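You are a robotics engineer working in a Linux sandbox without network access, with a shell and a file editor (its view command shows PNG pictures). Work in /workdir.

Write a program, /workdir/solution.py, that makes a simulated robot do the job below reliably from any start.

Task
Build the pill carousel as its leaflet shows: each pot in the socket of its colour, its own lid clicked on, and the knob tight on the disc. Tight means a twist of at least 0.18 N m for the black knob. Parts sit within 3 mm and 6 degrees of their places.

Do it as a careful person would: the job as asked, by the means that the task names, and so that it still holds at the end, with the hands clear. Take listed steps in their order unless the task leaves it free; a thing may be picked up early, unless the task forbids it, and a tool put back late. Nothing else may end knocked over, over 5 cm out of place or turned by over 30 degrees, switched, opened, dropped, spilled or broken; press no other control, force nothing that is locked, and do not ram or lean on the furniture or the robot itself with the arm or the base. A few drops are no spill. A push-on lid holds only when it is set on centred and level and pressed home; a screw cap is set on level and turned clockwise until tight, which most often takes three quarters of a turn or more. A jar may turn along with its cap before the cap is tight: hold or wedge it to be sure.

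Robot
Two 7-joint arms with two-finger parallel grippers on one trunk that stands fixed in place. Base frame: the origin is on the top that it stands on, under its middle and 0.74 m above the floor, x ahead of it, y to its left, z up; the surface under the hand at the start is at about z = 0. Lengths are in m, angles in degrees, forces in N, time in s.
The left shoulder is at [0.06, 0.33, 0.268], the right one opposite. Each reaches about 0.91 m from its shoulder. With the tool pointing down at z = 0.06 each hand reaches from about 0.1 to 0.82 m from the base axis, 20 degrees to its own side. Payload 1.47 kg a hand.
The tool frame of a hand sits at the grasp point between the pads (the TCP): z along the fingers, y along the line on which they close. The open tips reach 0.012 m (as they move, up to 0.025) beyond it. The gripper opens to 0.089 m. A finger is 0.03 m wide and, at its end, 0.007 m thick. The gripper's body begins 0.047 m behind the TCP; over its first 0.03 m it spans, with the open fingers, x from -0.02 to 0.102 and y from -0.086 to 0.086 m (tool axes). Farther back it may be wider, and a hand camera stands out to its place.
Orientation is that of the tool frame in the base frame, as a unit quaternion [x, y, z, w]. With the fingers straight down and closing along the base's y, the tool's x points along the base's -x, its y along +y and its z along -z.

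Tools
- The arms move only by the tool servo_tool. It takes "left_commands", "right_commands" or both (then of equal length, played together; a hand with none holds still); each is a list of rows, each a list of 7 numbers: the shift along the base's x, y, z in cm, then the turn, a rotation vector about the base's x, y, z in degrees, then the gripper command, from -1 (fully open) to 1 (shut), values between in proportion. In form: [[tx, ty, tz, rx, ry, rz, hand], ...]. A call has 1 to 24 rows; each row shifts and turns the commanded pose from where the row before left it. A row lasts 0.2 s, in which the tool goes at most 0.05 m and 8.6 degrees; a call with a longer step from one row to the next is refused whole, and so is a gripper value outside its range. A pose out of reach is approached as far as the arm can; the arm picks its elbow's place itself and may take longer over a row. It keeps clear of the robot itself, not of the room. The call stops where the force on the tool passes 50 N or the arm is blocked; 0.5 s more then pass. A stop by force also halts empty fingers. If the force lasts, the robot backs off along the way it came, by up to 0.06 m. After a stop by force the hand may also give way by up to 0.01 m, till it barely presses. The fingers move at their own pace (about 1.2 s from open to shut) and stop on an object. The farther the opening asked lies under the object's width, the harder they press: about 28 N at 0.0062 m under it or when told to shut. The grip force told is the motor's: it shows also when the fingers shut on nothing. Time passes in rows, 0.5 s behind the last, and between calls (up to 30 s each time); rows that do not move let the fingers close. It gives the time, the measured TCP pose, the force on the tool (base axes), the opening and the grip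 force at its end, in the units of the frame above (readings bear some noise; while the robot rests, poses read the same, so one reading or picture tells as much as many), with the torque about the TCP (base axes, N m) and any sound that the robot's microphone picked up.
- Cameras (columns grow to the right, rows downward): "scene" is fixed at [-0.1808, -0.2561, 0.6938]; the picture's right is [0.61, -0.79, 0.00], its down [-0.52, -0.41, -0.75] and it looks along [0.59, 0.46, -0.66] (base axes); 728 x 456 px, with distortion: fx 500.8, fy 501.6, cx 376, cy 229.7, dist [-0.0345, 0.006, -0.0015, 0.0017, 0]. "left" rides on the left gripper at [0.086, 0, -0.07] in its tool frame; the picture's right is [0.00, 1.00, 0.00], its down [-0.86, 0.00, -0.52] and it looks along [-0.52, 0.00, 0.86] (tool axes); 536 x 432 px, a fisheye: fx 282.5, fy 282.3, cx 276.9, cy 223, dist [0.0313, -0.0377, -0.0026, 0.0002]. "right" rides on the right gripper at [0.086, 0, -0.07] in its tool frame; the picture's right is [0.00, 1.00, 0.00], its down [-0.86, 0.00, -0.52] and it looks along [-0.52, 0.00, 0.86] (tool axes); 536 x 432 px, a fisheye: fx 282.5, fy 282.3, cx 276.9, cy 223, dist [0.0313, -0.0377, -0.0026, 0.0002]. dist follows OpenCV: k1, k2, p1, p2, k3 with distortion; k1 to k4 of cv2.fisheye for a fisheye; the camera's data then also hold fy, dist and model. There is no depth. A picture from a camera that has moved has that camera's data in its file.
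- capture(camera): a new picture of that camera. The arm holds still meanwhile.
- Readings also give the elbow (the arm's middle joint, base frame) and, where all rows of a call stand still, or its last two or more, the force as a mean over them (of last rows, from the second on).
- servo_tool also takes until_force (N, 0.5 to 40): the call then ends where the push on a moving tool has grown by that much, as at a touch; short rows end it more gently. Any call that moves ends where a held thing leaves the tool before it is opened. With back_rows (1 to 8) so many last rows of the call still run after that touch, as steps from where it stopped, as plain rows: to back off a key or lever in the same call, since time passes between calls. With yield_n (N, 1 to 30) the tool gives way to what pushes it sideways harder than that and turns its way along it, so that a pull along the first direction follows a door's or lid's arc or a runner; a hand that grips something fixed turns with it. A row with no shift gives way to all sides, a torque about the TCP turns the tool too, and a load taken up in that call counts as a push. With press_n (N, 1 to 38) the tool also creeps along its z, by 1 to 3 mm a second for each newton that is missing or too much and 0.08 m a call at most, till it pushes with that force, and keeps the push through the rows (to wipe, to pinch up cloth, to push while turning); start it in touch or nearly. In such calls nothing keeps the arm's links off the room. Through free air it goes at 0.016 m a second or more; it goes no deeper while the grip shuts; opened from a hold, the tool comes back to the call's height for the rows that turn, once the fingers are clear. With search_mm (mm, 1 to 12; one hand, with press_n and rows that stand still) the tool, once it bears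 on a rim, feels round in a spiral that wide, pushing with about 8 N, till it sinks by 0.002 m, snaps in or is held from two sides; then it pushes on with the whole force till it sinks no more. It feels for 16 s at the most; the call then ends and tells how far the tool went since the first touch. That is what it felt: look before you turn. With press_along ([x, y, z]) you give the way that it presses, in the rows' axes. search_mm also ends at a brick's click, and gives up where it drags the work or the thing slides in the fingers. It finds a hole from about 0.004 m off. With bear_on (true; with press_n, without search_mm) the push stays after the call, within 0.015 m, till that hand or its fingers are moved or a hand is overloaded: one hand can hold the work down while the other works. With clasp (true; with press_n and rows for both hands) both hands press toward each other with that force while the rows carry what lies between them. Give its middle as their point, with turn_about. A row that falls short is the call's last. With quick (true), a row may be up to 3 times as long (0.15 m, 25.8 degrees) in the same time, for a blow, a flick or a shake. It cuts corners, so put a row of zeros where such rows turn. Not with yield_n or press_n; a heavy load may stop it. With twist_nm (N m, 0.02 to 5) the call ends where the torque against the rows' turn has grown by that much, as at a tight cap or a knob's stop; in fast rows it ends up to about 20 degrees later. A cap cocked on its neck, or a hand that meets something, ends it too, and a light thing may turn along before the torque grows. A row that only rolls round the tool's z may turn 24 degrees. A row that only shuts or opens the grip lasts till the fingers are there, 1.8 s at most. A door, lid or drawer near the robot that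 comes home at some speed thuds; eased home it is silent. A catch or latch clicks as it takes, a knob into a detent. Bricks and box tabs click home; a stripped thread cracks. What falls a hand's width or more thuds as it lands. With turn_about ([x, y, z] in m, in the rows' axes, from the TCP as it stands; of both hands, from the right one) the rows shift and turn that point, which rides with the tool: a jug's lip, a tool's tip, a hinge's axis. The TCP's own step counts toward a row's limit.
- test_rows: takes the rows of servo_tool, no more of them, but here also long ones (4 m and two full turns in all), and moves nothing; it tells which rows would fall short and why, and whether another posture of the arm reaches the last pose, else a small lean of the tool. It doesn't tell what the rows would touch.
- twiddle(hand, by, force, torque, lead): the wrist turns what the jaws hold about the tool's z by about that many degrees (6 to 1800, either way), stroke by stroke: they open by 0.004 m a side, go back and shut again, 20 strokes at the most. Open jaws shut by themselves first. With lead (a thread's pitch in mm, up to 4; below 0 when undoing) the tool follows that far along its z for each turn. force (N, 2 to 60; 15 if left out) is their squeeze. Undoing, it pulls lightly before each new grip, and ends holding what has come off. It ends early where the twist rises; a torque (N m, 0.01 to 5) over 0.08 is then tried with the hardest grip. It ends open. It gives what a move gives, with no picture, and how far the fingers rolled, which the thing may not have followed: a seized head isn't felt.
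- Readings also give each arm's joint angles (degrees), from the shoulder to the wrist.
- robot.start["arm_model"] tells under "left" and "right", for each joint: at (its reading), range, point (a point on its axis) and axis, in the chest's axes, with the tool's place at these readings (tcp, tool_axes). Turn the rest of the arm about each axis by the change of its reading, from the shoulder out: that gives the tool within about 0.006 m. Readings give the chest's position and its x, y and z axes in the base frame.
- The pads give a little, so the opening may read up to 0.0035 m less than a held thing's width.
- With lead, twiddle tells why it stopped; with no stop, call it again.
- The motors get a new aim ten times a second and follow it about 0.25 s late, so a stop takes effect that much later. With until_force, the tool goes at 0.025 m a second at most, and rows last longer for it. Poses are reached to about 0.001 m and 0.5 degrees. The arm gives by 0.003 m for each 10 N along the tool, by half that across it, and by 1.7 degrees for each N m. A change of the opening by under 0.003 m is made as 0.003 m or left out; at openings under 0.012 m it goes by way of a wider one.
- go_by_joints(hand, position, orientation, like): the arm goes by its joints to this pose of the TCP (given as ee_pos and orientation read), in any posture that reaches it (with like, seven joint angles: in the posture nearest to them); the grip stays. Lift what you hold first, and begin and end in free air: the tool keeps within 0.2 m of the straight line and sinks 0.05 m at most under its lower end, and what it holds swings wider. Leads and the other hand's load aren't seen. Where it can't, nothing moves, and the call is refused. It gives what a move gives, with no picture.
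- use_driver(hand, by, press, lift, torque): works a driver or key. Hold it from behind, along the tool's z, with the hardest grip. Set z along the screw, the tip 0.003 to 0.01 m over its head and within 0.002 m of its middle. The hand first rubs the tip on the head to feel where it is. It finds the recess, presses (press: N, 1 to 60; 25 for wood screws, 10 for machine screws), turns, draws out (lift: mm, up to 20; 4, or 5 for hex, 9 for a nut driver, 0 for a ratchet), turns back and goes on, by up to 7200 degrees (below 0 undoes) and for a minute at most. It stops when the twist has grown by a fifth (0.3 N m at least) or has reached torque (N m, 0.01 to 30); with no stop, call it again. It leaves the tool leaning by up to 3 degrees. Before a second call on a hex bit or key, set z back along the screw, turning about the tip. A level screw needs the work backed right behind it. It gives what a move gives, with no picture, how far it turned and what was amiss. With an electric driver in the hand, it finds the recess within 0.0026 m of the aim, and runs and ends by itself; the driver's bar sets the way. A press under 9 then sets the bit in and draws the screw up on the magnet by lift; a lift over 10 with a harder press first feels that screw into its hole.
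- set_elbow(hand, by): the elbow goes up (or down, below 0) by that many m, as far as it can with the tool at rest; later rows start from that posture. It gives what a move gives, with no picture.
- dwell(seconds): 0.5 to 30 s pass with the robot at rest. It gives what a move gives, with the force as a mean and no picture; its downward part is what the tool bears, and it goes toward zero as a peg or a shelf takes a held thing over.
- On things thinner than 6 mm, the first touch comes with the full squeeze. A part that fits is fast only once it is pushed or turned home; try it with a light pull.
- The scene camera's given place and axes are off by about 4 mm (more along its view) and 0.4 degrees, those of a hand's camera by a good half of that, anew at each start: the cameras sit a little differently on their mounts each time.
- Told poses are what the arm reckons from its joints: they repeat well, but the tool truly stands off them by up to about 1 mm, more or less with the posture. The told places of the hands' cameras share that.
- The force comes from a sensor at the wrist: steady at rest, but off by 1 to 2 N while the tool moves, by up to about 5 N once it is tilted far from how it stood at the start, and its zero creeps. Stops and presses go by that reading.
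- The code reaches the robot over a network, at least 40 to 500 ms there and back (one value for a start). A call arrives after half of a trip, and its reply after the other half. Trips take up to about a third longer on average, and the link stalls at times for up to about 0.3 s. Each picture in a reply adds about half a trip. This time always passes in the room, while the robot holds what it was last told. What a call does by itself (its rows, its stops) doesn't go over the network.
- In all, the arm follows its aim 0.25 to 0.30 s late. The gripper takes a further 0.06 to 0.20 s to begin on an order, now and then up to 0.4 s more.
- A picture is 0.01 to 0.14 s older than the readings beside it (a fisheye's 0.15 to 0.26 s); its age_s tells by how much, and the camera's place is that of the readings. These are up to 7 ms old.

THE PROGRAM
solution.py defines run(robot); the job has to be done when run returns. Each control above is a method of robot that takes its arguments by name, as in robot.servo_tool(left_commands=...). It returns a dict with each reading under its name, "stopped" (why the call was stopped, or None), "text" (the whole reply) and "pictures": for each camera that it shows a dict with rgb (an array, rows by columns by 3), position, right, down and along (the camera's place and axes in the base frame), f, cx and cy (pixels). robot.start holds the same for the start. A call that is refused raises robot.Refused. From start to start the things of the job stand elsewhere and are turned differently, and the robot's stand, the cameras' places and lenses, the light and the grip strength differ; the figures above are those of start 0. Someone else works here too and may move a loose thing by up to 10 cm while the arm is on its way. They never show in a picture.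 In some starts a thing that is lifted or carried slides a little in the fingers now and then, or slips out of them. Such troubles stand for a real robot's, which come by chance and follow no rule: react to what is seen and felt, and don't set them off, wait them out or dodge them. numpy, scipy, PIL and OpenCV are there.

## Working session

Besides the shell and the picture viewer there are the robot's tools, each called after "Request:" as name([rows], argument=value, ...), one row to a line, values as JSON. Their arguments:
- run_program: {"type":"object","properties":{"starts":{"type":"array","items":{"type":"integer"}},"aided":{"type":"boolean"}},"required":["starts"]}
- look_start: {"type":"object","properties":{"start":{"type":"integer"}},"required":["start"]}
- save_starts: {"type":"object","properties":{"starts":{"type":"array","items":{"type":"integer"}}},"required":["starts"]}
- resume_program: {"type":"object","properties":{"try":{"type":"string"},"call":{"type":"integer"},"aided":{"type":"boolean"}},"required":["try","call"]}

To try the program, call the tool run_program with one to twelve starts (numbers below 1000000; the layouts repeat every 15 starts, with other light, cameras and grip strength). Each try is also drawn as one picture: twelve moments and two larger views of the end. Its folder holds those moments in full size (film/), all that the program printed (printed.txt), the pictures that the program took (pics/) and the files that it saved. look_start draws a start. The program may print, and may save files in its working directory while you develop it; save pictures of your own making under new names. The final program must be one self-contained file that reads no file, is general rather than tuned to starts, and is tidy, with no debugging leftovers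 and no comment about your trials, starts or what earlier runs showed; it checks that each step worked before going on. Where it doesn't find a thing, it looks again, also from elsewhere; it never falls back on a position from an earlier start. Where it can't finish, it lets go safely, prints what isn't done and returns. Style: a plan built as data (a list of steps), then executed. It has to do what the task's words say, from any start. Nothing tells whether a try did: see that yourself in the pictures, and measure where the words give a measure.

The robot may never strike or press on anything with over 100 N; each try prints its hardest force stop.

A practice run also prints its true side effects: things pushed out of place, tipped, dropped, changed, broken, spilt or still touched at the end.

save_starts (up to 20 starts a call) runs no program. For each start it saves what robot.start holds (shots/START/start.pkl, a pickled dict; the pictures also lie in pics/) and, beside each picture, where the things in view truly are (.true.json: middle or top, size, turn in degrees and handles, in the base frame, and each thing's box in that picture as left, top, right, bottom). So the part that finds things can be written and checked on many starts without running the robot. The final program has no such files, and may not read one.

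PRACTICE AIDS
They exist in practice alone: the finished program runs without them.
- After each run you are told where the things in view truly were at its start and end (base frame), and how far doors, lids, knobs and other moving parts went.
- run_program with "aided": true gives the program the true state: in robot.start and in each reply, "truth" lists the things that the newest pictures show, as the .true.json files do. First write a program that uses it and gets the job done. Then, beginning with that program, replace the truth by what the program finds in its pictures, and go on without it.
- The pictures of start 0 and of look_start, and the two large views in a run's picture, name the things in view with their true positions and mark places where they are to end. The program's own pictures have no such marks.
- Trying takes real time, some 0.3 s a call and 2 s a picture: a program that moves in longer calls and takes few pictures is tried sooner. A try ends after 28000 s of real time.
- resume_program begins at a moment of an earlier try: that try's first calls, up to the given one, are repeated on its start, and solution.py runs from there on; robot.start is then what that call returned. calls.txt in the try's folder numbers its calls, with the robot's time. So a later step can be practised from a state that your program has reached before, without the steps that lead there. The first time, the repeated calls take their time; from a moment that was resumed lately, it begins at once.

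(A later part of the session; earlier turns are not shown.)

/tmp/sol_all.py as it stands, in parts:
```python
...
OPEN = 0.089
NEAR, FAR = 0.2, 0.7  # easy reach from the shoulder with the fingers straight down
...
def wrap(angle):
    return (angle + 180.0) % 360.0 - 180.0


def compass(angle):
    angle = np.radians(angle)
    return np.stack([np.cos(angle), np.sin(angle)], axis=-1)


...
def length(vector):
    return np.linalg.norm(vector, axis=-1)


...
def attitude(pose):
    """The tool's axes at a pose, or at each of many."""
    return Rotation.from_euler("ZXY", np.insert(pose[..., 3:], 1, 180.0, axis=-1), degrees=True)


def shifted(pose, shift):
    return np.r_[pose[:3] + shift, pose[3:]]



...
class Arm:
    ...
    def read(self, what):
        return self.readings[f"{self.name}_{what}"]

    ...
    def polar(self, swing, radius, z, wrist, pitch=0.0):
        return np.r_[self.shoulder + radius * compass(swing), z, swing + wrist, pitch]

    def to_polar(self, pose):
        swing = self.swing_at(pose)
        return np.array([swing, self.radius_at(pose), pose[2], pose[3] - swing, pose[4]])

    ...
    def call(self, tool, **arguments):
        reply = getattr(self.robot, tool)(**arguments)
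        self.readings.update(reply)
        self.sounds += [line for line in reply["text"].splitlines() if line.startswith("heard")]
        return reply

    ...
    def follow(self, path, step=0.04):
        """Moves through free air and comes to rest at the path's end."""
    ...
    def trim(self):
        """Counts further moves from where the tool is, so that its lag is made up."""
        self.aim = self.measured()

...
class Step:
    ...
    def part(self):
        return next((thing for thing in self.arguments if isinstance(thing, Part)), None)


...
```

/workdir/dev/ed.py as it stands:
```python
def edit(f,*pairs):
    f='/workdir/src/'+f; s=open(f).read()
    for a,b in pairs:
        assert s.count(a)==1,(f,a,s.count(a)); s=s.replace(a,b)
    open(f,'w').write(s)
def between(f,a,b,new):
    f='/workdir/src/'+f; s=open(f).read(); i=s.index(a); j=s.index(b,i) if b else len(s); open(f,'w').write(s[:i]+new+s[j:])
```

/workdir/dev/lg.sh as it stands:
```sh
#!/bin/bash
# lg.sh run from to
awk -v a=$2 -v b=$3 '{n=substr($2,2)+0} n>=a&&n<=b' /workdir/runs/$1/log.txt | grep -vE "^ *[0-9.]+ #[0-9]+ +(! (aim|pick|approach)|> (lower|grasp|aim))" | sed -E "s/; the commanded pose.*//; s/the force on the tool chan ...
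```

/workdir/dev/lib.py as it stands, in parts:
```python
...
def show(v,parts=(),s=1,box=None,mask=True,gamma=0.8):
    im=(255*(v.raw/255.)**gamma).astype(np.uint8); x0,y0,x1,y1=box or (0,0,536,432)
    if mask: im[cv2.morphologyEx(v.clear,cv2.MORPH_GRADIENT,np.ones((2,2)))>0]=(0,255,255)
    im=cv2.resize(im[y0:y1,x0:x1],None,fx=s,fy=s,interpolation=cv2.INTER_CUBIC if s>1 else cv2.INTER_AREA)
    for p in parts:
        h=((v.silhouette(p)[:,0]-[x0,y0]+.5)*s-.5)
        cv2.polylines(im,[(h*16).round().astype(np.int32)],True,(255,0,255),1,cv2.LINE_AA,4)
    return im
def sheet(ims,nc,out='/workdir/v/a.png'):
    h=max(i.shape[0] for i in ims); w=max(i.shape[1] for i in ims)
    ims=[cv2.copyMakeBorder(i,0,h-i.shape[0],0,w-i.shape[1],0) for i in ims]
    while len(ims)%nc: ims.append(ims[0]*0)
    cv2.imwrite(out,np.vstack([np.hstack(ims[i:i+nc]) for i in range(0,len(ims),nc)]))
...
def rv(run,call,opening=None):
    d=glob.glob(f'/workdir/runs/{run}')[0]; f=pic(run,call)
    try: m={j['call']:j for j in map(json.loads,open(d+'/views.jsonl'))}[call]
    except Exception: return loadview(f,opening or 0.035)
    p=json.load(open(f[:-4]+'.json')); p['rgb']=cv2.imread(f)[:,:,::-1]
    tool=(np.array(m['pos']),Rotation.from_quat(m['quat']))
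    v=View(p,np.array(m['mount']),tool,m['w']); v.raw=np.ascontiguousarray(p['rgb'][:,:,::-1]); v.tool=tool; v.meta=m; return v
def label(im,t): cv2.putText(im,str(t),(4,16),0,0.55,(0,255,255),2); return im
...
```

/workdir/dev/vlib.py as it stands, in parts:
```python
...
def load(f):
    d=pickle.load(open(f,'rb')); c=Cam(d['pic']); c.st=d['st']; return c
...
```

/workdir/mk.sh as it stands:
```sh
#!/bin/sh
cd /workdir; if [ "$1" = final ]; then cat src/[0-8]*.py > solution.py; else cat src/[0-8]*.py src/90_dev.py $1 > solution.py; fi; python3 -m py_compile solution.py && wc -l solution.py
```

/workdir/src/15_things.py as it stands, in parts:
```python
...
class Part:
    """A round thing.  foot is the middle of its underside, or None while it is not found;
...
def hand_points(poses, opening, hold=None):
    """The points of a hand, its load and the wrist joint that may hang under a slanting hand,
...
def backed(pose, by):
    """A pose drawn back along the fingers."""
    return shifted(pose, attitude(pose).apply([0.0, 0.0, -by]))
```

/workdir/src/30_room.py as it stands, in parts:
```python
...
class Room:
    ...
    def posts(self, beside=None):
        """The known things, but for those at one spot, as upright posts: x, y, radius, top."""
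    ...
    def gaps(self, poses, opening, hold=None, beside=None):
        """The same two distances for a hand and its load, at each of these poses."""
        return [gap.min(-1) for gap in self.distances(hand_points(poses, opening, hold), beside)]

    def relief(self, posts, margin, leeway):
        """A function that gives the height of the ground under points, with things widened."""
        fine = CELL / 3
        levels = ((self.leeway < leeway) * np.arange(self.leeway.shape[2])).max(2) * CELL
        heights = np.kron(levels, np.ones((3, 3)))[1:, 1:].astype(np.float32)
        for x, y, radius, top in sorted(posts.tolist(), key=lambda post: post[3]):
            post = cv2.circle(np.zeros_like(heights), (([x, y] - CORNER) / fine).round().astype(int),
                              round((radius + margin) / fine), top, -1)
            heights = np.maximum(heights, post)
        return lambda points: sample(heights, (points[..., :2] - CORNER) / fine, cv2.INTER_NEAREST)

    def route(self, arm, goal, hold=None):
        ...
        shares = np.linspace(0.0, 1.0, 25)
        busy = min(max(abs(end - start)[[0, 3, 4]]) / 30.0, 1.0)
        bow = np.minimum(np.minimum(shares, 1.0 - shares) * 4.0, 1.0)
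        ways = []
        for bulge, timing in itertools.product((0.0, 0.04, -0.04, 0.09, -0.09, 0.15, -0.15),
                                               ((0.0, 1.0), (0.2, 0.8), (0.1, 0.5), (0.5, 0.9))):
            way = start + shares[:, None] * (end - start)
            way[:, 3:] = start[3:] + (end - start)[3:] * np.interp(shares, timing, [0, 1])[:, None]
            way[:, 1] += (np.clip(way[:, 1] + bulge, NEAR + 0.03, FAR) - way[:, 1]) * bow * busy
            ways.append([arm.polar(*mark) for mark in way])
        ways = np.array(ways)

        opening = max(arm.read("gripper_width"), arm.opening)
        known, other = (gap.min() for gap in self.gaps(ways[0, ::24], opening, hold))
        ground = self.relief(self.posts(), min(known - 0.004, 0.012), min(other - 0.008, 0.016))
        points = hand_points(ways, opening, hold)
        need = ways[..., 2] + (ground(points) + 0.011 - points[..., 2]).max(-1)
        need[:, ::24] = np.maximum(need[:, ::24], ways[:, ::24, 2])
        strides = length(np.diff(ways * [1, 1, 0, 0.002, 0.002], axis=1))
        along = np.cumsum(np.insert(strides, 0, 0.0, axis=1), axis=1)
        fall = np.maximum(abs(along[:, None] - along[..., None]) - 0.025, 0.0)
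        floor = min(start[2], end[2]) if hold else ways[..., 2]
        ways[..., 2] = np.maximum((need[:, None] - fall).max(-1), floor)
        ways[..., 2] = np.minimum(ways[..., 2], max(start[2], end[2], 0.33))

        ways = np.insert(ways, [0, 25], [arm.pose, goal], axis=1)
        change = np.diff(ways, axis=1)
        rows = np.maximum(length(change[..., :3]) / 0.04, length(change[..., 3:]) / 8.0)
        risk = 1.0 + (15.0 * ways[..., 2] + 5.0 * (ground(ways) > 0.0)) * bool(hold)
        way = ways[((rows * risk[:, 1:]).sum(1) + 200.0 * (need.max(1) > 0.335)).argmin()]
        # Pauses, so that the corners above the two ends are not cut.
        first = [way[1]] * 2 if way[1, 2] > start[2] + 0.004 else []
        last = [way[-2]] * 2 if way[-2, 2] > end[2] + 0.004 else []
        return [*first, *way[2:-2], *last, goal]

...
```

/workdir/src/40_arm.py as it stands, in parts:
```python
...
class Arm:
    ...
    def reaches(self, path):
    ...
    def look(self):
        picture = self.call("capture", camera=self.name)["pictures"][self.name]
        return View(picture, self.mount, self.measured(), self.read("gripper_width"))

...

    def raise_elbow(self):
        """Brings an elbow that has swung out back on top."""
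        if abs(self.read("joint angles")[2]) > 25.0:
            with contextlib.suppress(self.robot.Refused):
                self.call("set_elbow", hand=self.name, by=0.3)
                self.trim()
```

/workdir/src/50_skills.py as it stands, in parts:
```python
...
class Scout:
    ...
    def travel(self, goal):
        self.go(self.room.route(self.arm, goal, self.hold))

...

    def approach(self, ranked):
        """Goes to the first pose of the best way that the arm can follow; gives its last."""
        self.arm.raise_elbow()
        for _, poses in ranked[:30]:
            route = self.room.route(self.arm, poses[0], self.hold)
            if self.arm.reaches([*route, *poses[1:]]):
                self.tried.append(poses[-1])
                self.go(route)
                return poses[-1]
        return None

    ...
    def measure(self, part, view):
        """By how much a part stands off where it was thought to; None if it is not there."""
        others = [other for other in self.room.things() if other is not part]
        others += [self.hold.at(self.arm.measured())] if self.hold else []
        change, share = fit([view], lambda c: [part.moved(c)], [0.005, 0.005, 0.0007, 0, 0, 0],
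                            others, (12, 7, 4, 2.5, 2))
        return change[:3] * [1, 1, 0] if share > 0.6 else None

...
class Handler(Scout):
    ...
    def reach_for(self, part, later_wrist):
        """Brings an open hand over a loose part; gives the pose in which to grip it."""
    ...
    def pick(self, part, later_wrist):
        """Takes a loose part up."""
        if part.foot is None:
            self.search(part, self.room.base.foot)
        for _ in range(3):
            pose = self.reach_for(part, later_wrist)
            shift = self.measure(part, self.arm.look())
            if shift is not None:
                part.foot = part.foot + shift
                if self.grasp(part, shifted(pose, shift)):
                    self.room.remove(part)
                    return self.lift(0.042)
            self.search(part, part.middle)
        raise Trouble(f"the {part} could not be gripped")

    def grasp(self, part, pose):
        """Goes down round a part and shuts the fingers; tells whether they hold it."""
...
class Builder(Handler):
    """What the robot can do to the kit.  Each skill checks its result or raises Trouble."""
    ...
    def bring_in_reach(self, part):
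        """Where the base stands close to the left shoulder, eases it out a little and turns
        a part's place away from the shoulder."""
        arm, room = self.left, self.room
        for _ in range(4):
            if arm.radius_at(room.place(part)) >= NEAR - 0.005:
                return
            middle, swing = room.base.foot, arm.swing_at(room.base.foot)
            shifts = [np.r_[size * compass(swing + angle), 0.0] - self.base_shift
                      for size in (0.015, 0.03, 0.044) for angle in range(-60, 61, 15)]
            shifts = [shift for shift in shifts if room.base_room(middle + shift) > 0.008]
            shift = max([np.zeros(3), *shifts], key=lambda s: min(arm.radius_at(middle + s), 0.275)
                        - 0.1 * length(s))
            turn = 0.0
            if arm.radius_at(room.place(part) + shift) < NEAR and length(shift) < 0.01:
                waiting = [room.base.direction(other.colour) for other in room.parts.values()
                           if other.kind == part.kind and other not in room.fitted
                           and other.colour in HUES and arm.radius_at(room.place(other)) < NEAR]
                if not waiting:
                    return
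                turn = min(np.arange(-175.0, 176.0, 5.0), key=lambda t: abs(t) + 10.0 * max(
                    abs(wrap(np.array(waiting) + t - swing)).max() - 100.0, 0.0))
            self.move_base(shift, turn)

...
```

```bash
cd /workdir && python - <<'E'
import pickle,glob
d=pickle.load(open(sorted(glob.glob('/workdir/shots/*/start.pkl'))[0],'rb'))
m=d['arm_model']['left']
for k in m: print(k,m[k])
E
dev/lg.sh 017_start12 400 506 400 | grep -E "< approach|set_e|> pick|> set_down" | sed -E 's/< approach \[[^]]*\]//; s/\{.*\} //; s/F \[.*ez/ez/; s/left hand out.*row 1 //' | cut -c1-140
```

```text
at [-74.8, -15.11, 2.8, 122.59, 0.76, 72.5, 107.68]
range [[-175.0, 175.0], [-116.0, 118.0], [-175.0, 175.0], [-3.0, 181.0], [-175.0, 175.0], [-95.0, 178.0], [-175.0, 175.0]]
point [[0.06, 0.33, 0.0], [0.06, 0.33, 0.0], [0.04, 0.2563, 0.2829], [0.0557, 0.3045, 0.2966], [0.1629, 0.6376, 0.2675], [0.1629, 0.6376, 0.2675], [0.186, 0.71, 0.1705]]
axis [[0.0, 0.0, -1.0], [-0.965, 0.2621, 0.0], [0.0683, 0.2515, -0.9654], [-0.9515, 0.3073, 0.0127], [-0.2895, -0.9087, 0.3007], [-0.9528, 0.3036, 0.0001], [0.0001, 0.0, 1.0]]
slides [False, False, False, False, False, False, False]
tcp [0.186, 0.71, 0.0207]
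tool_axes [[-1.0, -0.0001, 0.0001], [-0.0001, 1.0, 0.0], [-0.0001, 0.0, -1.0]]
 608.5 #405 > pick purple lid@[ 0.3959 0.1155 -0. ],-30.0000
 611.4 #407  [(0,0.4)] [-39.486 0.332 0.27 30. 13. ] J[ 17 -42 22 146 10 62 22]
 621.0 #415  [(0,5.8)] [-32.43 0.395 0.03 -15.129 30. ] J[ 94 -17 -61 170 31 -12 -50]
 628.6 #419 > set_down 
 630.3 #420 . set_e 0 [0.3822,0.131,0.0671] ez 0.5578 left hand out of reach,approached as far as the arm can: row 1
 632.0 #422  [(0,2.0)] [-42.825 0.393 0.03 -15.129 30. ] J[108 -10 -77 166 -21 -11 -7]
 640.3 #426 > pick purple lid@[0.35 0.06 0. ],-30.0000
 641.4 #427 . set_e 0 [0.334,0.0861,0.0805] ez 0.5589 left hand out of reach,approached as far as the arm can: row 1
 643.5 #429  [(0,0.3)] [-42.955 0.396 0.026 -30. 0. ] J[141 -7 -99 143 -12 37 -22]
 651.9 #434 . set_e 0 [0.3514,0.0588,0.0686] ez 0.554 left hand out of reach,approached as far as the arm can: row 1
 654.9 #436  [(0,0.9)] [ -6.678 0.303 0.066 -30. 0. ] J[ 145 32 -136 164 31 45 -56]
 662.9 #442 . set_e 0 [0.3601,0.2964,0.1013] ez 0.5591 left hand out of reach,approached as far as the arm can: row 1
 664.4 #444  [(0,0.4)] [ -6.512 0.302 0.066 -30. 0. ] J[ 164 20 -156 161 13 38 -40]
 671.6 #449 > pick green lid@[ 0.1473 0.1375 -0. ],-30.0000
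 672.9 #450 . set_e 0 [0.3598,0.2957,0.0902] ez 0.5589 left hand out of reach,approached as far as the arm can: row 1
 678.7 #474  [(22,4.1)] [-65.672 0.212 0.029 -14.923 -15. ] J[ 175 76 -104 157 59 89 -62]
 686.0 #478 > set_down 
 687.0 #479 . set_e 0 [0.1482,0.1228,0.0702] ez 0.344 left hand out of reach,approached as far as the arm can: row 1
 689.7 #481  [(0,1.6)] [-68.45 0.248 0.029 44.82 -15. ] J[ 162 77 -104 155 67 99 -17]
 698.4 #485 > pick green lid@[0.15 0.1 0. ],-30.0000
 700.0 #486 . set_e 0 [0.1637,0.0937,0.0826] ez 0.5039 left hand out of reach,approached as far as the arm can: row 1
 706.3 #505  [(17,4.4)] [-68.383 0.247 0.029 -75.246 15. ] J[ 164 85 -110 166 78 102 -145]
```

```bash
cd /workdir && grep -c "right" runs/01[67]_*/calls.txt; cat > dev/x_reset.py <<'E'

def _run(robot):
    b = Builder(robot); arm = b.left; b.arm = arm
    def st(t): print(t, np.round(arm.read("joint angles")), arm.read("ee_pos"), arm.read("elbow"), arm.readings["t"])
    st("start")
    p = arm.to_polar(arm.pose)
    arm.follow([arm.polar(p[0], p[1], 0.2, p[3]), arm.polar(25, 0.35, 0.2, p[3]), arm.polar(45, 0.46, 0.2, p[3])])
    st("there")
    j = list(arm.read("joint angles")); j[:3] = j[0] + j[2], 0, 0
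    r = arm.call("go_by_joints", hand="left", position=list(arm.read("ee_pos")), orientation=list(arm.read("orientation")), like=j)
    print(r["text"][:700])
    st("after"); arm.trim()
    for r, z in ((0.42, 0.14), (0.44, 0.14), (0.48, 0.25), (0.3, 0.15)):
        arm.follow([arm.polar(45, r, z, p[3])]); st((r, z))
E
./mk.sh dev/x_reset.py
```

```text
runs/016_start0/calls.txt:0
runs/016_start2/calls.txt:0
runs/016_start4/calls.txt:0
runs/016_start7/calls.txt:0
runs/017_start12/calls.txt:0
runs/017_start2/calls.txt:0
runs/017_start3/calls.txt:0
runs/017_start5/calls.txt:0
runs/017_start6/calls.txt:0
1860 solution.py
```

Request:
resume_program(try="runs/017_start12", call=449)

```text
start 12: the program ran to its end; ended at 685 s after 6 calls; force stops 0; side effects: none; picture: runs/018_start12/film.png
truly, at the start (base frame, m): carousel base middle [0.294, 0.27, 0.041], turned -83.0 degrees; red pill pot middle [0.296, 0.637, 0.018], turned -54.0 degrees; orange pill pot middle [0.106, 0.252, 0.018], turned 119.0 degrees; yellow pill pot middle [0.291, 0.484, 0.018], turned -14.0 degrees; green pill pot middle [0.041, 0.243, 0.018], turned 172.0 degrees; teal pill pot middle [0.228, 0.556, 0.018], turned -57.0 degrees; blue pill pot middle [0.376, 0.462, 0.018], turned -9.0 degrees; purple pill pot middle [0.363, 0.566, 0.018], turned 23.0 degrees; grey locking disc middle [0.113, 0.509, 0.009], turned 149.0 degrees; red pot lid middle [0.345, 0.023, 0.006], turned 86.0 degrees; orange pot lid middle [0.239, 0.086, 0.006], turned 166.0 degrees; yellow pot lid middle [0.251, -0.021, 0.006], turned 163.0 degrees; green pot lid middle [0.146, 0.134, 0.006], turned 159.0 degrees; teal pot lid middle [0.333, 0.094, 0.006], turned -84.0 degrees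; blue pot lid middle [0.111, -0.043, 0.006], turned 7.0 degrees; purple pot lid middle [0.398, 0.112, 0.006], turned -76.0 degrees
truly, at the end (base frame, m): carousel base middle [0.326, 0.239, 0.041], turned -83.0 degrees; red pill pot middle [0.392, 0.247, 0.03], turned -11.0 degrees; orange pill pot middle [0.373, 0.192, 0.03], turned 143.0 degrees; yellow pill pot middle [0.319, 0.173, 0.03], turned -78.0 degrees; green pill pot middle [0.27, 0.203, 0.03], turned -113.0 degrees; teal pill pot middle [0.263, 0.26, 0.03], turned -130.0 degrees; blue pill pot middle [0.303, 0.301, 0.03], turned -90.0 degrees; purple pill pot middle [0.36, 0.296, 0.03], turned -16.0 degrees; grey locking disc middle [0.113, 0.509, 0.009], turned 149.0 degrees; red pot lid middle [0.392, 0.247, 0.045], turned 119.0 degrees; orange pot lid middle [0.373, 0.192, 0.045], turned -164.0 degrees; yellow pot lid middle [0.319, 0.173, 0.045], turned 164.0 degrees; green pot lid middle [0.146, 0.134, 0.006], turned 159.0 degrees; teal pot lid middle [0.263, 0.26, 0.045], turned -77.0 degrees; blue pot lid middle [0.303, 0.301, 0.045], turned 173.0 degrees; purple pot lid middle [0.36, 0.296, 0.045], turned -57.0 degrees
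start [ 151.   23. -141.  160.   22.   40.  -46.] [0.3597, 0.2955, 0.0903] [0.01, 0.2642, 0.5539] 671.6
there [ 105.    0. -150.  122.    0.   58.  -31.] [0.3847, 0.6559, 0.1995] [0.0969, 0.366, 0.5612] 675.0
t: 678.8
left_ee_pos: [0.3847, 0.6556, 0.1995]
left_orientation: [0.992, 0.13, 0.003, 0.0]
left_contact_force: [-0.1, 0.3, 0.1]
left_ft_torque: [-0.06, -0.03, 0.0]
left_gripper_width: 0.0884
left_finger_force: 0.1
left_joint angles: [104.8, 0.3, -150.0, 122.2, 0.5, 57.8, -30.6]
left_elbow: [0.0969, 0.366, 0.5612]
right_ee_pos: [0.34, -0.4049, 0.33]
right_orientation: [0.462, 0.887, 0.0, 0.0]
right_contact_force: [0.3, 0.1, 0.3]
right_ft_torque: [-0.03, 0.04, -0.02]
right_gripper_width: 0.0887
right_finger_force: 0.1
right_joint angles: [46.9, -53.1, -37.3, 130.5, -29.2, 95.4, -105.7]
right_elbow: [-0.0598, -0.505, 0.4769]
chest position: [-0.0, 0.0001, 0.268]
chest axes: [[1.0, 0.0, 0.0], [0
after [ 105.    0. -150.  122.    0.   58.  -31.] [0.3847, 0.6556, 0.1995] [0.0969, 0.366, 0.5612] 678.8
(0.42, 0.14) [ 103.    3. -148.  135.    2.   47.  -32.] [0.3569, 0.6271, 0.1402] [0.0939, 0.3531, 0.563] 680.2
(0.44, 0.14) [ 102.   -1. -147.  131.   -1.   48.  -29.] [0.3708, 0.6415, 0.1403] [0.0989, 0.3739, 0.5599] 681.2
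(0.48, 0.25) [  98.   -1. -143.  112.   -1.   67.  -29.] [0.3989, 0.6695, 0.2507] [0.0979, 0.3739, 0.5601] 682.8
(0.3, 0.15) [ 104.   32. -149.  156.   20.   54.  -46.] [0.2722, 0.5425, 0.1503] [0.057, 0.2089, 0.54] 685.0
sim 685 s, real 7 s, cpu 1, calls 6
```

```bash
cd /workdir && tail -4 runs/018_start12/calls.txt | cut -c1-200; grep go_by runs/018_start12/log.txt | cut -c1-600; cat > dev/x_reset.py <<'E'

def _run(robot):
    b = Builder(robot); arm = b.left; b.arm = arm
    def st(t): print(t, np.round(arm.read("joint angles")), arm.read("ee_pos"), arm.readings["t"])
    p = arm.to_polar(arm.pose)
    arm.follow([arm.polar(p[0], p[1], 0.2, p[3]), arm.polar(25, 0.35, 0.2, p[3]), arm.polar(45, 0.46, 0.2, p[3])])
    st("there")
    for sw, r, z, j in ((45, 0.42, 0.22, [-45, -12, 0, 130, 0, 62, -30]), (60, 0.38, 0.3, [-60, -25, 0, 130, 0, 75, -30]), (75, 0.4, 0.29, [-75, -15, 0, 122, 0, 72, -30])):
        g = arm.polar(sw, r, z, p[3])
        try: rep = arm.call("go_by_joints", hand="left", position=g[:3].tolist(), orientation=attitude(g).as_quat().tolist(), like=[float(x) for x in j])
        except robot.Refused as e: print(e)
        st("after"); arm.trim()
E
./mk.sh dev/x_reset.py
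```

```text
452 680.2 s servo_tool
453 681.2 s servo_tool
454 682.8 s servo_tool
455 685.0 s servo_tool
 678.8 #2    . go_by 0 {'hand': 'left', 'position': [0.3847, 0.6559, 0.1995], 'orientation': [0.992, 0.13, 0.003, 0.0], 'like': [-45.19999999999999, 0, 0, 122.1, 0.5, 57.8, -30.6]} [0.3847, 0.6556, 0.1995] F [-0.1, 0.3, 0.1] Tz 0.0 w 0.0884 0.1 ez 0.5612 
1858 solution.py
```

Request:
resume_program(try="runs/017_start12", call=449)

```text
start 12: the program ran to its end; ended at 682 s after 4 calls; force stops 0; side effects: none; picture: runs/019_start12/film.png
truly, at the start (base frame, m): carousel base middle [0.294, 0.27, 0.041], turned -83.0 degrees; red pill pot middle [0.296, 0.637, 0.018], turned -54.0 degrees; orange pill pot middle [0.106, 0.252, 0.018], turned 119.0 degrees; yellow pill pot middle [0.291, 0.484, 0.018], turned -14.0 degrees; green pill pot middle [0.041, 0.243, 0.018], turned 172.0 degrees; teal pill pot middle [0.228, 0.556, 0.018], turned -57.0 degrees; blue pill pot middle [0.376, 0.462, 0.018], turned -9.0 degrees; purple pill pot middle [0.363, 0.566, 0.018], turned 23.0 degrees; grey locking disc middle [0.113, 0.509, 0.009], turned 149.0 degrees; red pot lid middle [0.345, 0.023, 0.006], turned 86.0 degrees; orange pot lid middle [0.239, 0.086, 0.006], turned 166.0 degrees; yellow pot lid middle [0.251, -0.021, 0.006], turned 163.0 degrees; green pot lid middle [0.146, 0.134, 0.006], turned 159.0 degrees; teal pot lid middle [0.333, 0.094, 0.006], turned -84.0 degrees; blue pot lid middle [0.111, -0.043, 0.006], turned 7.0 degrees; purple pot lid middle [0.398, 0.112, 0.006], turned -76.0 degrees
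truly, at the end (base frame, m): carousel base middle [0.326, 0.239, 0.041], turned -83.0 degrees; red pill pot middle [0.392, 0.247, 0.03], turned -11.0 degrees; orange pill pot middle [0.373, 0.192, 0.03], turned 143.0 degrees; yellow pill pot middle [0.319, 0.173, 0.03], turned -78.0 degrees; green pill pot middle [0.27, 0.203, 0.03], turned -113.0 degrees; teal pill pot middle [0.263, 0.26, 0.03], turned -130.0 degrees; blue pill pot middle [0.303, 0.301, 0.03], turned -90.0 degrees; purple pill pot middle [0.36, 0.296, 0.03], turned -16.0 degrees; grey locking disc middle [0.113, 0.509, 0.009], turned 149.0 degrees; red pot lid middle [0.392, 0.247, 0.045], turned 119.0 degrees; orange pot lid middle [0.373, 0.192, 0.045], turned -164.0 degrees; yellow pot lid middle [0.319, 0.173, 0.045], turned 164.0 degrees; green pot lid middle [0.146, 0.134, 0.006], turned 159.0 degrees; teal pot lid middle [0.263, 0.26, 0.045], turned -77.0 degrees; blue pot lid middle [0.303, 0.301, 0.045], turned 173.0 degrees; purple pot lid middle [0.36, 0.296, 0.045], turned -57.0 degrees
there [ 105.    0. -150.  122.    0.   58.  -31.] [0.3847, 0.6559, 0.1995] 675.0
after [-43.  -9.  -2. 128.  -0.  61. -30.] [0.3573, 0.6271, 0.22] 678.8
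after [-64. -19.   3. 124.   1.  75. -31.] [0.2493, 0.6595, 0.3002] 680.0
after [-75. -15.   0. 122.   0.  73. -30.] [0.1644, 0.7156, 0.2901] 681.8
sim 682 s, real 5 s, cpu 0, calls 4
```

```bash
cd /workdir/dev && cat > e1.py <<'E'
from ed import *
between('40_arm.py','    def raise_elbow',None,'''    def unwind(self):
        """From a pose in which the upper arm stands upright, turns the third joint back to its
        middle and the first one against it."""
        first, _, third, *outer = self.read("joint angles")
        goal = self.polar(*self.to_polar(self.pose) + [0.0, -0.04, 0.02, 0.0, 0.0])
        with contextlib.suppress(self.robot.Refused):
            self.call("go_by_joints", hand=self.name, position=goal[:3].tolist(),
                      orientation=attitude(goal).as_quat().tolist(),
                      like=[wrap(first + third), -12.0, 0.0, *outer])
        self.trim()
''')
edit('50_skills.py',
("""        self.arm.raise_elbow()
""","""        self.ease_shoulder()
"""),
("""    def approach(self, ranked):
""",'''    def ease_shoulder(self):
        """Where the shoulder has wound itself up, takes the hand to open ground to unwind it."""
        arm = self.arm
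        if abs(arm.read("joint angles")[2]) > (110.0 if self.hold else 75.0):
            wrist = np.clip(arm.to_polar(arm.pose)[3], -120.0, 120.0)
            poses = np.array([arm.polar(swing, 0.44, 0.15, wrist) for swing in range(-45, 91, 15)])
            room = np.minimum(np.minimum(*self.room.gaps(poses, OPEN)), 0.07)
            self.travel(poses[(room - 0.02 * length(poses[:, :3] - arm.pose[:3])).argmax()])
            arm.unwind()

    def approach(self, ranked):
'''),
("""        for _ in range(3):
            pose = self.reach_for(part, later_wrist)
            shift = self.measure(part, self.arm.look())
            if shift is not None:
                part.foot = part.foot + shift
                if self.grasp(part, shifted(pose, shift)):
""","""        for _ in range(4):
            pose = self.reach_for(part, later_wrist)
            shift = self.measure(part, self.arm.look())
            if shift is not None:
                part.foot, pose = part.foot + shift, shifted(pose, shift)
                if not self.arm.reaches([backed(pose, 0.05), backed(pose, -0.002)]):
                    continue
                if self.grasp(part, pose):
"""))
edit('30_room.py',
("""            way[:, 1] += (np.clip(way[:, 1] + bulge, NEAR + 0.03, FAR) - way[:, 1]) * bow * busy
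""","""            leaning_out = np.maximum(-0.27 * compass(way[:, 4])[:, 1] * compass(way[:, 3])[:, 0], 0.0)
            radius = np.clip(way[:, 1] + bulge, NEAR + 0.03 - leaning_out, FAR)
            way[:, 1] += (radius - way[:, 1]) * bow * busy
"""),
("""        ground = self.relief(self.posts(), min(known - 0.004, 0.012), min(other - 0.008, 0.016))
        points = hand_points(ways, opening, hold)
        need = ways[..., 2] + (ground(points) + 0.011 - points[..., 2]).max(-1)
""","""        ground = self.relief(np.clip(known - 0.004, -0.005, 0.012), min(other - 0.008, 0.016))
        points = hand_points(ways, opening, hold)
        heights = ground(points)
        robot = heights > 0.3
        blocked = (robot & (points[..., 2] < heights)).any(-1)
        need = ways[..., 2] + (heights * ~robot + 0.011 - points[..., 2]).max(-1)
"""),
("""200.0 * (need.max(1) > 0.335)).argmin()]""","""100.0 * (blocked | (need > 0.335)).sum(1)).argmin()]"""),
("def relief(self, posts, margin, leeway)","def relief(self, margin, leeway)"),
("sorted(posts.tolist(),","sorted(self.posts().tolist(),"))
E
python e1.py; cd ..; ./mk.sh; grep -hE "< study|left the tool" runs/017*/log.txt | sed -E 's/ +/ /g; s/@None//; s/F \[.*stopped/ stopped/' | cut -c1-190
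```

```text
1866 solution.py
 113.6 #83 . servo 7 [0.2767, 0.3317, 0.0869]  stopped in row 6 (left hand): the held thing left the tool; the commanded pose is now the measured one
 113.6 #83 ! approach Trouble('stopped in row 6 (left hand): the held thing left the tool; the commanded pose is now the measured one')
 113.6 #83 ! aim Trouble('stopped in row 6 (left hand): the held thing left the tool; the commanded pose is now the measured one')
 113.6 #83 ! seat Trouble('stopped in row 6 (left hand): the held thing left the tool; the commanded pose is now the measured one')
 131.4 #100 < study blue pot,[0.335 0.4172 0.018 ] = True middle [0.3352 0.4169 0.0186] tilt 90 az 69 TRUE ([0.336, 0.416, 0.018], 90, '')
 176.9 #130 < study blue pot,[0.349 0.4338 0.018 ] = True middle [0.3494 0.434 0.018 ] tilt 0 az 0 TRUE ([0.35, 0.434, 0.018], 0, '')
 452.0 #299 . servo 4 [0.3926, 0.2466, 0.089]  stopped in row 3 (left hand): the held thing left the tool; the commanded pose is now the measured one
 481.4 #320 . servo 4 [0.3725, 0.1933, 0.0886]  stopped in row 3 (left hand): the held thing left the tool; the commanded pose is now the measured one
 607.2 #404 . servo 4 [0.3052, 0.3, 0.0828]  stopped in row 2 (left hand): the held thing left the tool; the commanded pose is now the measured one
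 826.2 #590 . servo 13 [0.2702, 0.4213, 0.0834]  stopped in row 5 (left hand): the held thing left the tool; the commanded pose is now the measured one
 826.2 #590 ! approach Trouble('stopped in row 5 (left hand): the held thing left the tool; the commanded pose is now the measured one')
 826.2 #590 ! aim Trouble('stopped in row 5 (left hand): the held thing left the tool; the commanded pose is now the measured one')
 826.2 #590 ! seat Trouble('stopped in row 5 (left hand): the held thing left the tool; the commanded pose is now the measured one')
 847.8 #610 < study grey disc,[0.234 0.486 0.0022] = True middle [0.2344 0.4871 0.0022] tilt 0 az 0 TRUE ([0.234, 0.487, 0.009], 0, '')
 322.4 #199 . servo 4 [0.4699, 0.1702, 0.088]  stopped in row 3 (left hand): the held thing left the tool; the commanded pose is now the measured one
 367.0 #230 . servo 4 [0.4341, 0.1269, 0.0761]  stopped in row 2 (left hand): the held thing left the tool; the commanded pose is now the measured one
 464.7 #298 . servo 4 [0.3549, 0.2291, 0.0846]  stopped in row 2 (left hand): the held thing left the tool; the commanded pose is now the measured one
 496.2 #320 . servo 4 [0.4589, 0.2273, 0.0832]  stopped in row 3 (left hand): the held thing left the tool; the commanded pose is now the measured one
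 581.9 #384 < study grey disc,[0.294 0.57 0.0022] = True middle [0.2944 0.5706 0.0022] tilt 0 az 0 TRUE ([0.294, 0.571, 0.009], 0, '')
 190.7 #114 . servo 17 [0.4414, 0.477, 0.0839]  stopped in row 4 (left hand): the held thing left the tool; the commanded pose is now the measured one
 190.7 #114 ! approach Trouble('stopped in row 4 (left hand): the held thing left the tool; the commanded pose is now the measured one')
 190.7 #114 ! aim Trouble('stopped in row 4 (left hand): the held thing left the tool; the commanded pose is now the measured one')
 190.7 #114 ! seat Trouble('stopped in row 4 (left hand): the held thing left the tool; the commanded pose is now the measured one')
 210.4 #130 < study green pot,[0.4944 0.5213 0.018 ] = True middle [0.4944 0.5202 0.018 ] tilt 0 az 0 TRUE ([0.495, 0.52, 0.018], 0, '')
 803.6 #442 . servo 4 [0.3413, 0.3643, 0.0784]  stopped in row 1 (left hand): the held thing left the tool; the commanded pose is now the measured one
1025.8 #576 . servo 5 [0.2142, 0.5499, 0.0708]  stopped in row 5 (left hand): the held thing left the tool; the commanded pose is now the measured one
1025.8 #576 ! pick Trouble('stopped in row 5 (left hand): the held thing left the tool; the commanded pose is now the measured one')
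1025.8 #576 ! seat Trouble('stopped in row 5 (left hand): the held thing left the tool; the commanded pose is now the measured one')
1046.5 #594 < study black knob,[0.2142 0.5326 0.0105] = True middle [0.2135 0.5324 0.0105] tilt 0 az 0 TRUE None
```

```bash
cd /workdir && dev/lg.sh 017_start6 568 577 150; dev/lg.sh 017_start3 366 372 150;  dev/lg.sh 017_start3 226 232 150; cd dev; cat > t15.py <<'E'
from lib import *
import re
ims=[]
def caps(run): return [int(l.split()[0]) for l in open(f'/workdir/runs/{run}/calls.txt') if 'capture' in l]
c=max(x for x in caps('017_start6') if x<576); v=rv('017_start6',c); ims.append(label(show(v,[Part('knob','black',np.array([0.2142,0.5499,0]))]),c))
c=[x for x in caps('017_start3') if x<=384][-5]; v=rv('017_start3',c); ims.append(label(show(v,[]),c))
sheet(ims,2)
E
python t15.py
```

```text
1014.0 #568 . servo 12 [0.2851,0.3763,0.1402] F [-1.0,-0.5,-1.5] Tz 0.0 w 0.0888 0.1 ez 0.4759 head pan,tilt: [33.9,63.3]
1014.0 #568 < approach [ 0.2853 0.3762 0.14 -78.4204 0. ] [(0,0.8)] [ 11.58 0.23 0.14 -90. 0. ] J[ 21 -54 -34 168 -30 64 -65]
1014.0 #569 . capture 
1014.0 #569 fit [-0.17 0.78 0.05 -1.55] 0.94
1014.0 #569 < measure_base True [0.2775 0.355 ] 369.81
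1014.0 #569 fit [ 0.04 -0.88 0.43 3.85 1.73 0. ] 0.82
1014.0 #569 > seat black knob@[0.2121 0.5504 0. ]
1014.0 #569 > pick black knob@[0.2121 0.5504 0. ],-90.0000
1015.9 #570 . set_e 0 {'hand': 'left','by': 0.3} [0.2851,0.3763,0.14] F [-1.1,-0.4,-1.4] Tz 0.01 w 0.0888 0.0 ez 0.5019 left hand out of reach,approac
1018.4 #572 . servo 8 [0.2118,0.5508,0.0833] F [-1.0,-0.3,-1.5] Tz 0.01 w 0.054 0.1 ez 0.5451 head pan,tilt: [33.9,63.3]
1018.4 #572 < approach [ 0.2121 0.5504 0.0281 -34.6019 0. ] [(0,0.1)] [ 55.398 0.268 0.028 -90. 0. ] J[-26 -29 -35 167 -26 41 -71]
1018.4 #573 . capture 
1018.4 #573 fit [ 2.27 -0.54 0.32 0. 0. 0. ] 1.00
1018.4 #573 < measure black knob@[0.2121 0.5504 0. ] = [ 0.0023 -0.0005 0. ] 
1022.3 #574 . servo 15 {uf: 6.0} [0.2145,0.5496,0.0285] F [-1.0,-0.3,-1.1] Tz 0.01 w 0.054 0.1 ez 0.5621 head pan,tilt: [33.9,63.3]
1024.3 #575 . servo 1 [0.2145,0.5496,0.0285] F [-1.1,-0.3,-1.0] Tz 0.01 w 0.0317 27.2 ez 0.5621 head pan,tilt: [33.9,63.3]
1024.3 #575 < grasp = True 
1025.8 #576 . servo 5 [0.2142,0.5499,0.0708] F [-0.9,-0.4,-1.2] Tz -0.01 w 0.024 0.2 ez 0.549 head pan,tilt: [33.9,63.3] | stopped in row 5 : the held
1025.8 #576 ! seat Trouble('stopped in row 5 : the held thing left the tool
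1025.8 #576 > recover 
1026.7 #577 . servo 1 [0.2142,0.55,0.0708] F [-0.8,-0.3,-1.3] Tz -0.01 w 0.024 0.0 ez 0.55 head pan,tilt: [33.9,63.3]
 561.6 #366 . capture 
 561.6 #366 fit [0.46 0.38 0. 2.54] 0.88
 561.6 #366 < measure_base True [0.4059 0.187 ] 346.52
 561.6 #366 fit [ 0.36 -0.55 -0.33 24.27 17.53 0. ] 0.96
 561.6 #366 fit [-0.3 0.04 -0.27 -0.61 14.24 0. ] 0.95
 561.6 #366 fit [ 0.14 -0.33 -0.17 2.22 -15.47 0. ] 0.93
 561.6 #366 fit [ 0.11 -0.35 -0.03 13.96 -25.33 0. ] 0.98
 561.6 #366 fit [ 0.29 -0.23 -0.21 15.9 -11.9 0. ] 0.95
 561.6 #366 fit [-0.14 -0.05 -0.78 6.56 6.08 0. ] 0.95
 561.6 #366 fit [ -0.43 -0.31 -0.42 1.18 -14.25 0. ] 0.96
 561.6 #366 > seat grey disc@[0.292 0.57 0. ]
 561.6 #366 > pick grey disc@[0.292 0.57 0. ],-90.0000
 565.6 #368 . servo 12 [0.2914,0.5705,0.0863] F [0.4,-0.1,0.0] Tz 0.01 w 0.0455 0.0 ez 0.564 
 565.6 #368 < approach [ 0.292 0.57 0.0314 -59.029 0. ] [(0,0.3)] [ 45.971 0.334 0.031 -105. 0. ] J[-18 -13 -30 156 -11 36 -97]
 565.6 #369 . capture 
 565.6 #369 fit [ 2.57 -1.58 1.51 0. 0. 0. ] 0.56
 565.6 #369 < measure grey disc@[0.292 0.57 0. ] = None 
 565.6 #369 > search grey disc@[0.292 0.57 0. ],[0.292 0.57 0.0022]
 566.8 #370 . set_e 0 {'hand': 'left','by': 0.3} [0.2916,0.5701,0.0863] F [0.5,-0.2,-0.1] Tz 0.01 w 0.0455 0.0 ez 0.564 left hand out of reach,approac
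 569.3 #372 . servo 9 [0.2778,0.5835,0.2196] F [0.3,-0.3,-0.5] Tz 0.01 w 0.0455 0.1 ez 0.547 
 569.3 #372 < approach [ 0.2776 0.5839 0.22 -40.6002 8. ] [(0,0.5)] [ 49.4 0.334 0.22 -90. 8. ] J[-24 -29 -27 143 -5 63 -86]
 360.7 #226 . servo 1 [0.4333,0.127,0.0899] F [0.4,-0.3,0.0] Tz 0.01 w 0.0148 0.0 ez 0.5561 
 362.6 #227 . servo 10 {uf: 4.0} [0.4349,0.1269,0.0773] F [0.5,0.0,1.2] Tz 0.0 w 0.0148 0.1 ez 0.553 stopped in row 6 : TOUCH
 362.6 #227 < touch_top orange lid@[0.4339 0.127 0.0403] = 0.0518 
 364.4 #228 . servo 3 {'press_n': 22.0} [0.4373,0.1259,0.0755] F [-3.7,1.2,19.9] Tz -0.02 w 0.0164 0.6 ez 0.5521 
 366.2 #229 . servo 3 {'press_n': 30.0} [0.4374,0.1251,0.0742] F [-6.6,3.3,29.4] Tz 0.02 w 0.0195 3.7 ez 0.552 heard: snap
 367.0 #230 . servo 4 [0.4341,0.1269,0.0761] F [0.9,-0.2,0.0] Tz 0.0 w 0.0177 1.1 ez 0.5528 stopped in row 2 : the held thing left the tool
 368.4 #231 . servo 4 [0.434,0.127,0.0907] F [0.4,-0.4,-0.1] Tz 0.0 w 0.0143 0.1 ez 0.5558 
 368.4 #231 > fit_lid yellow lid@[ 0.3147 -0.0496 -0. ]
 368.4 #231 > seat yellow lid@[ 0.3147 -0.0496 -0. ]
 368.4 #231 > pick yellow lid@[ 0.3147 -0.0496 -0. ],0.0000
```

View /workdir/v/a.png

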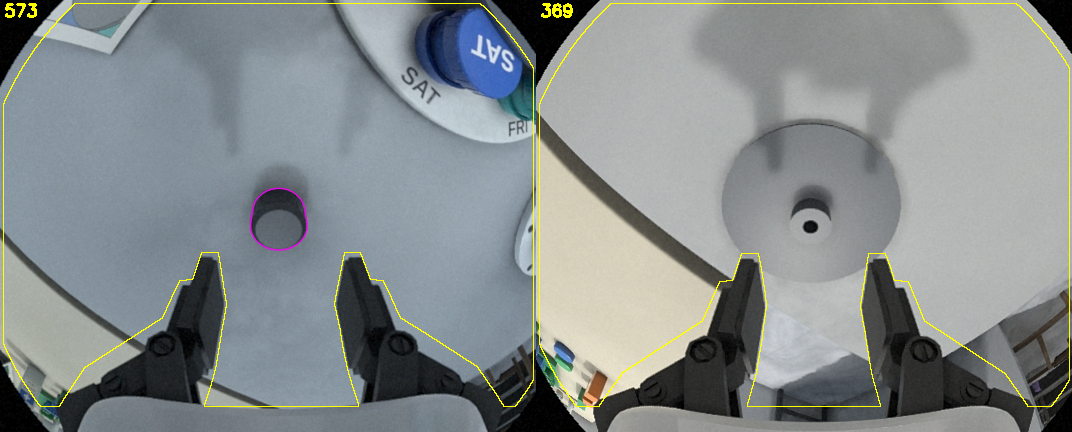

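```bash
cd /workdir/dev && timeout 500 python mock.py 2 0 1 | tail -5
```

```text
The carousel is built.
sim 452 s, real 21 s, cpu 23, calls 451
[('black knob', array([-0.   ,  0.   , -0.008]))]
```

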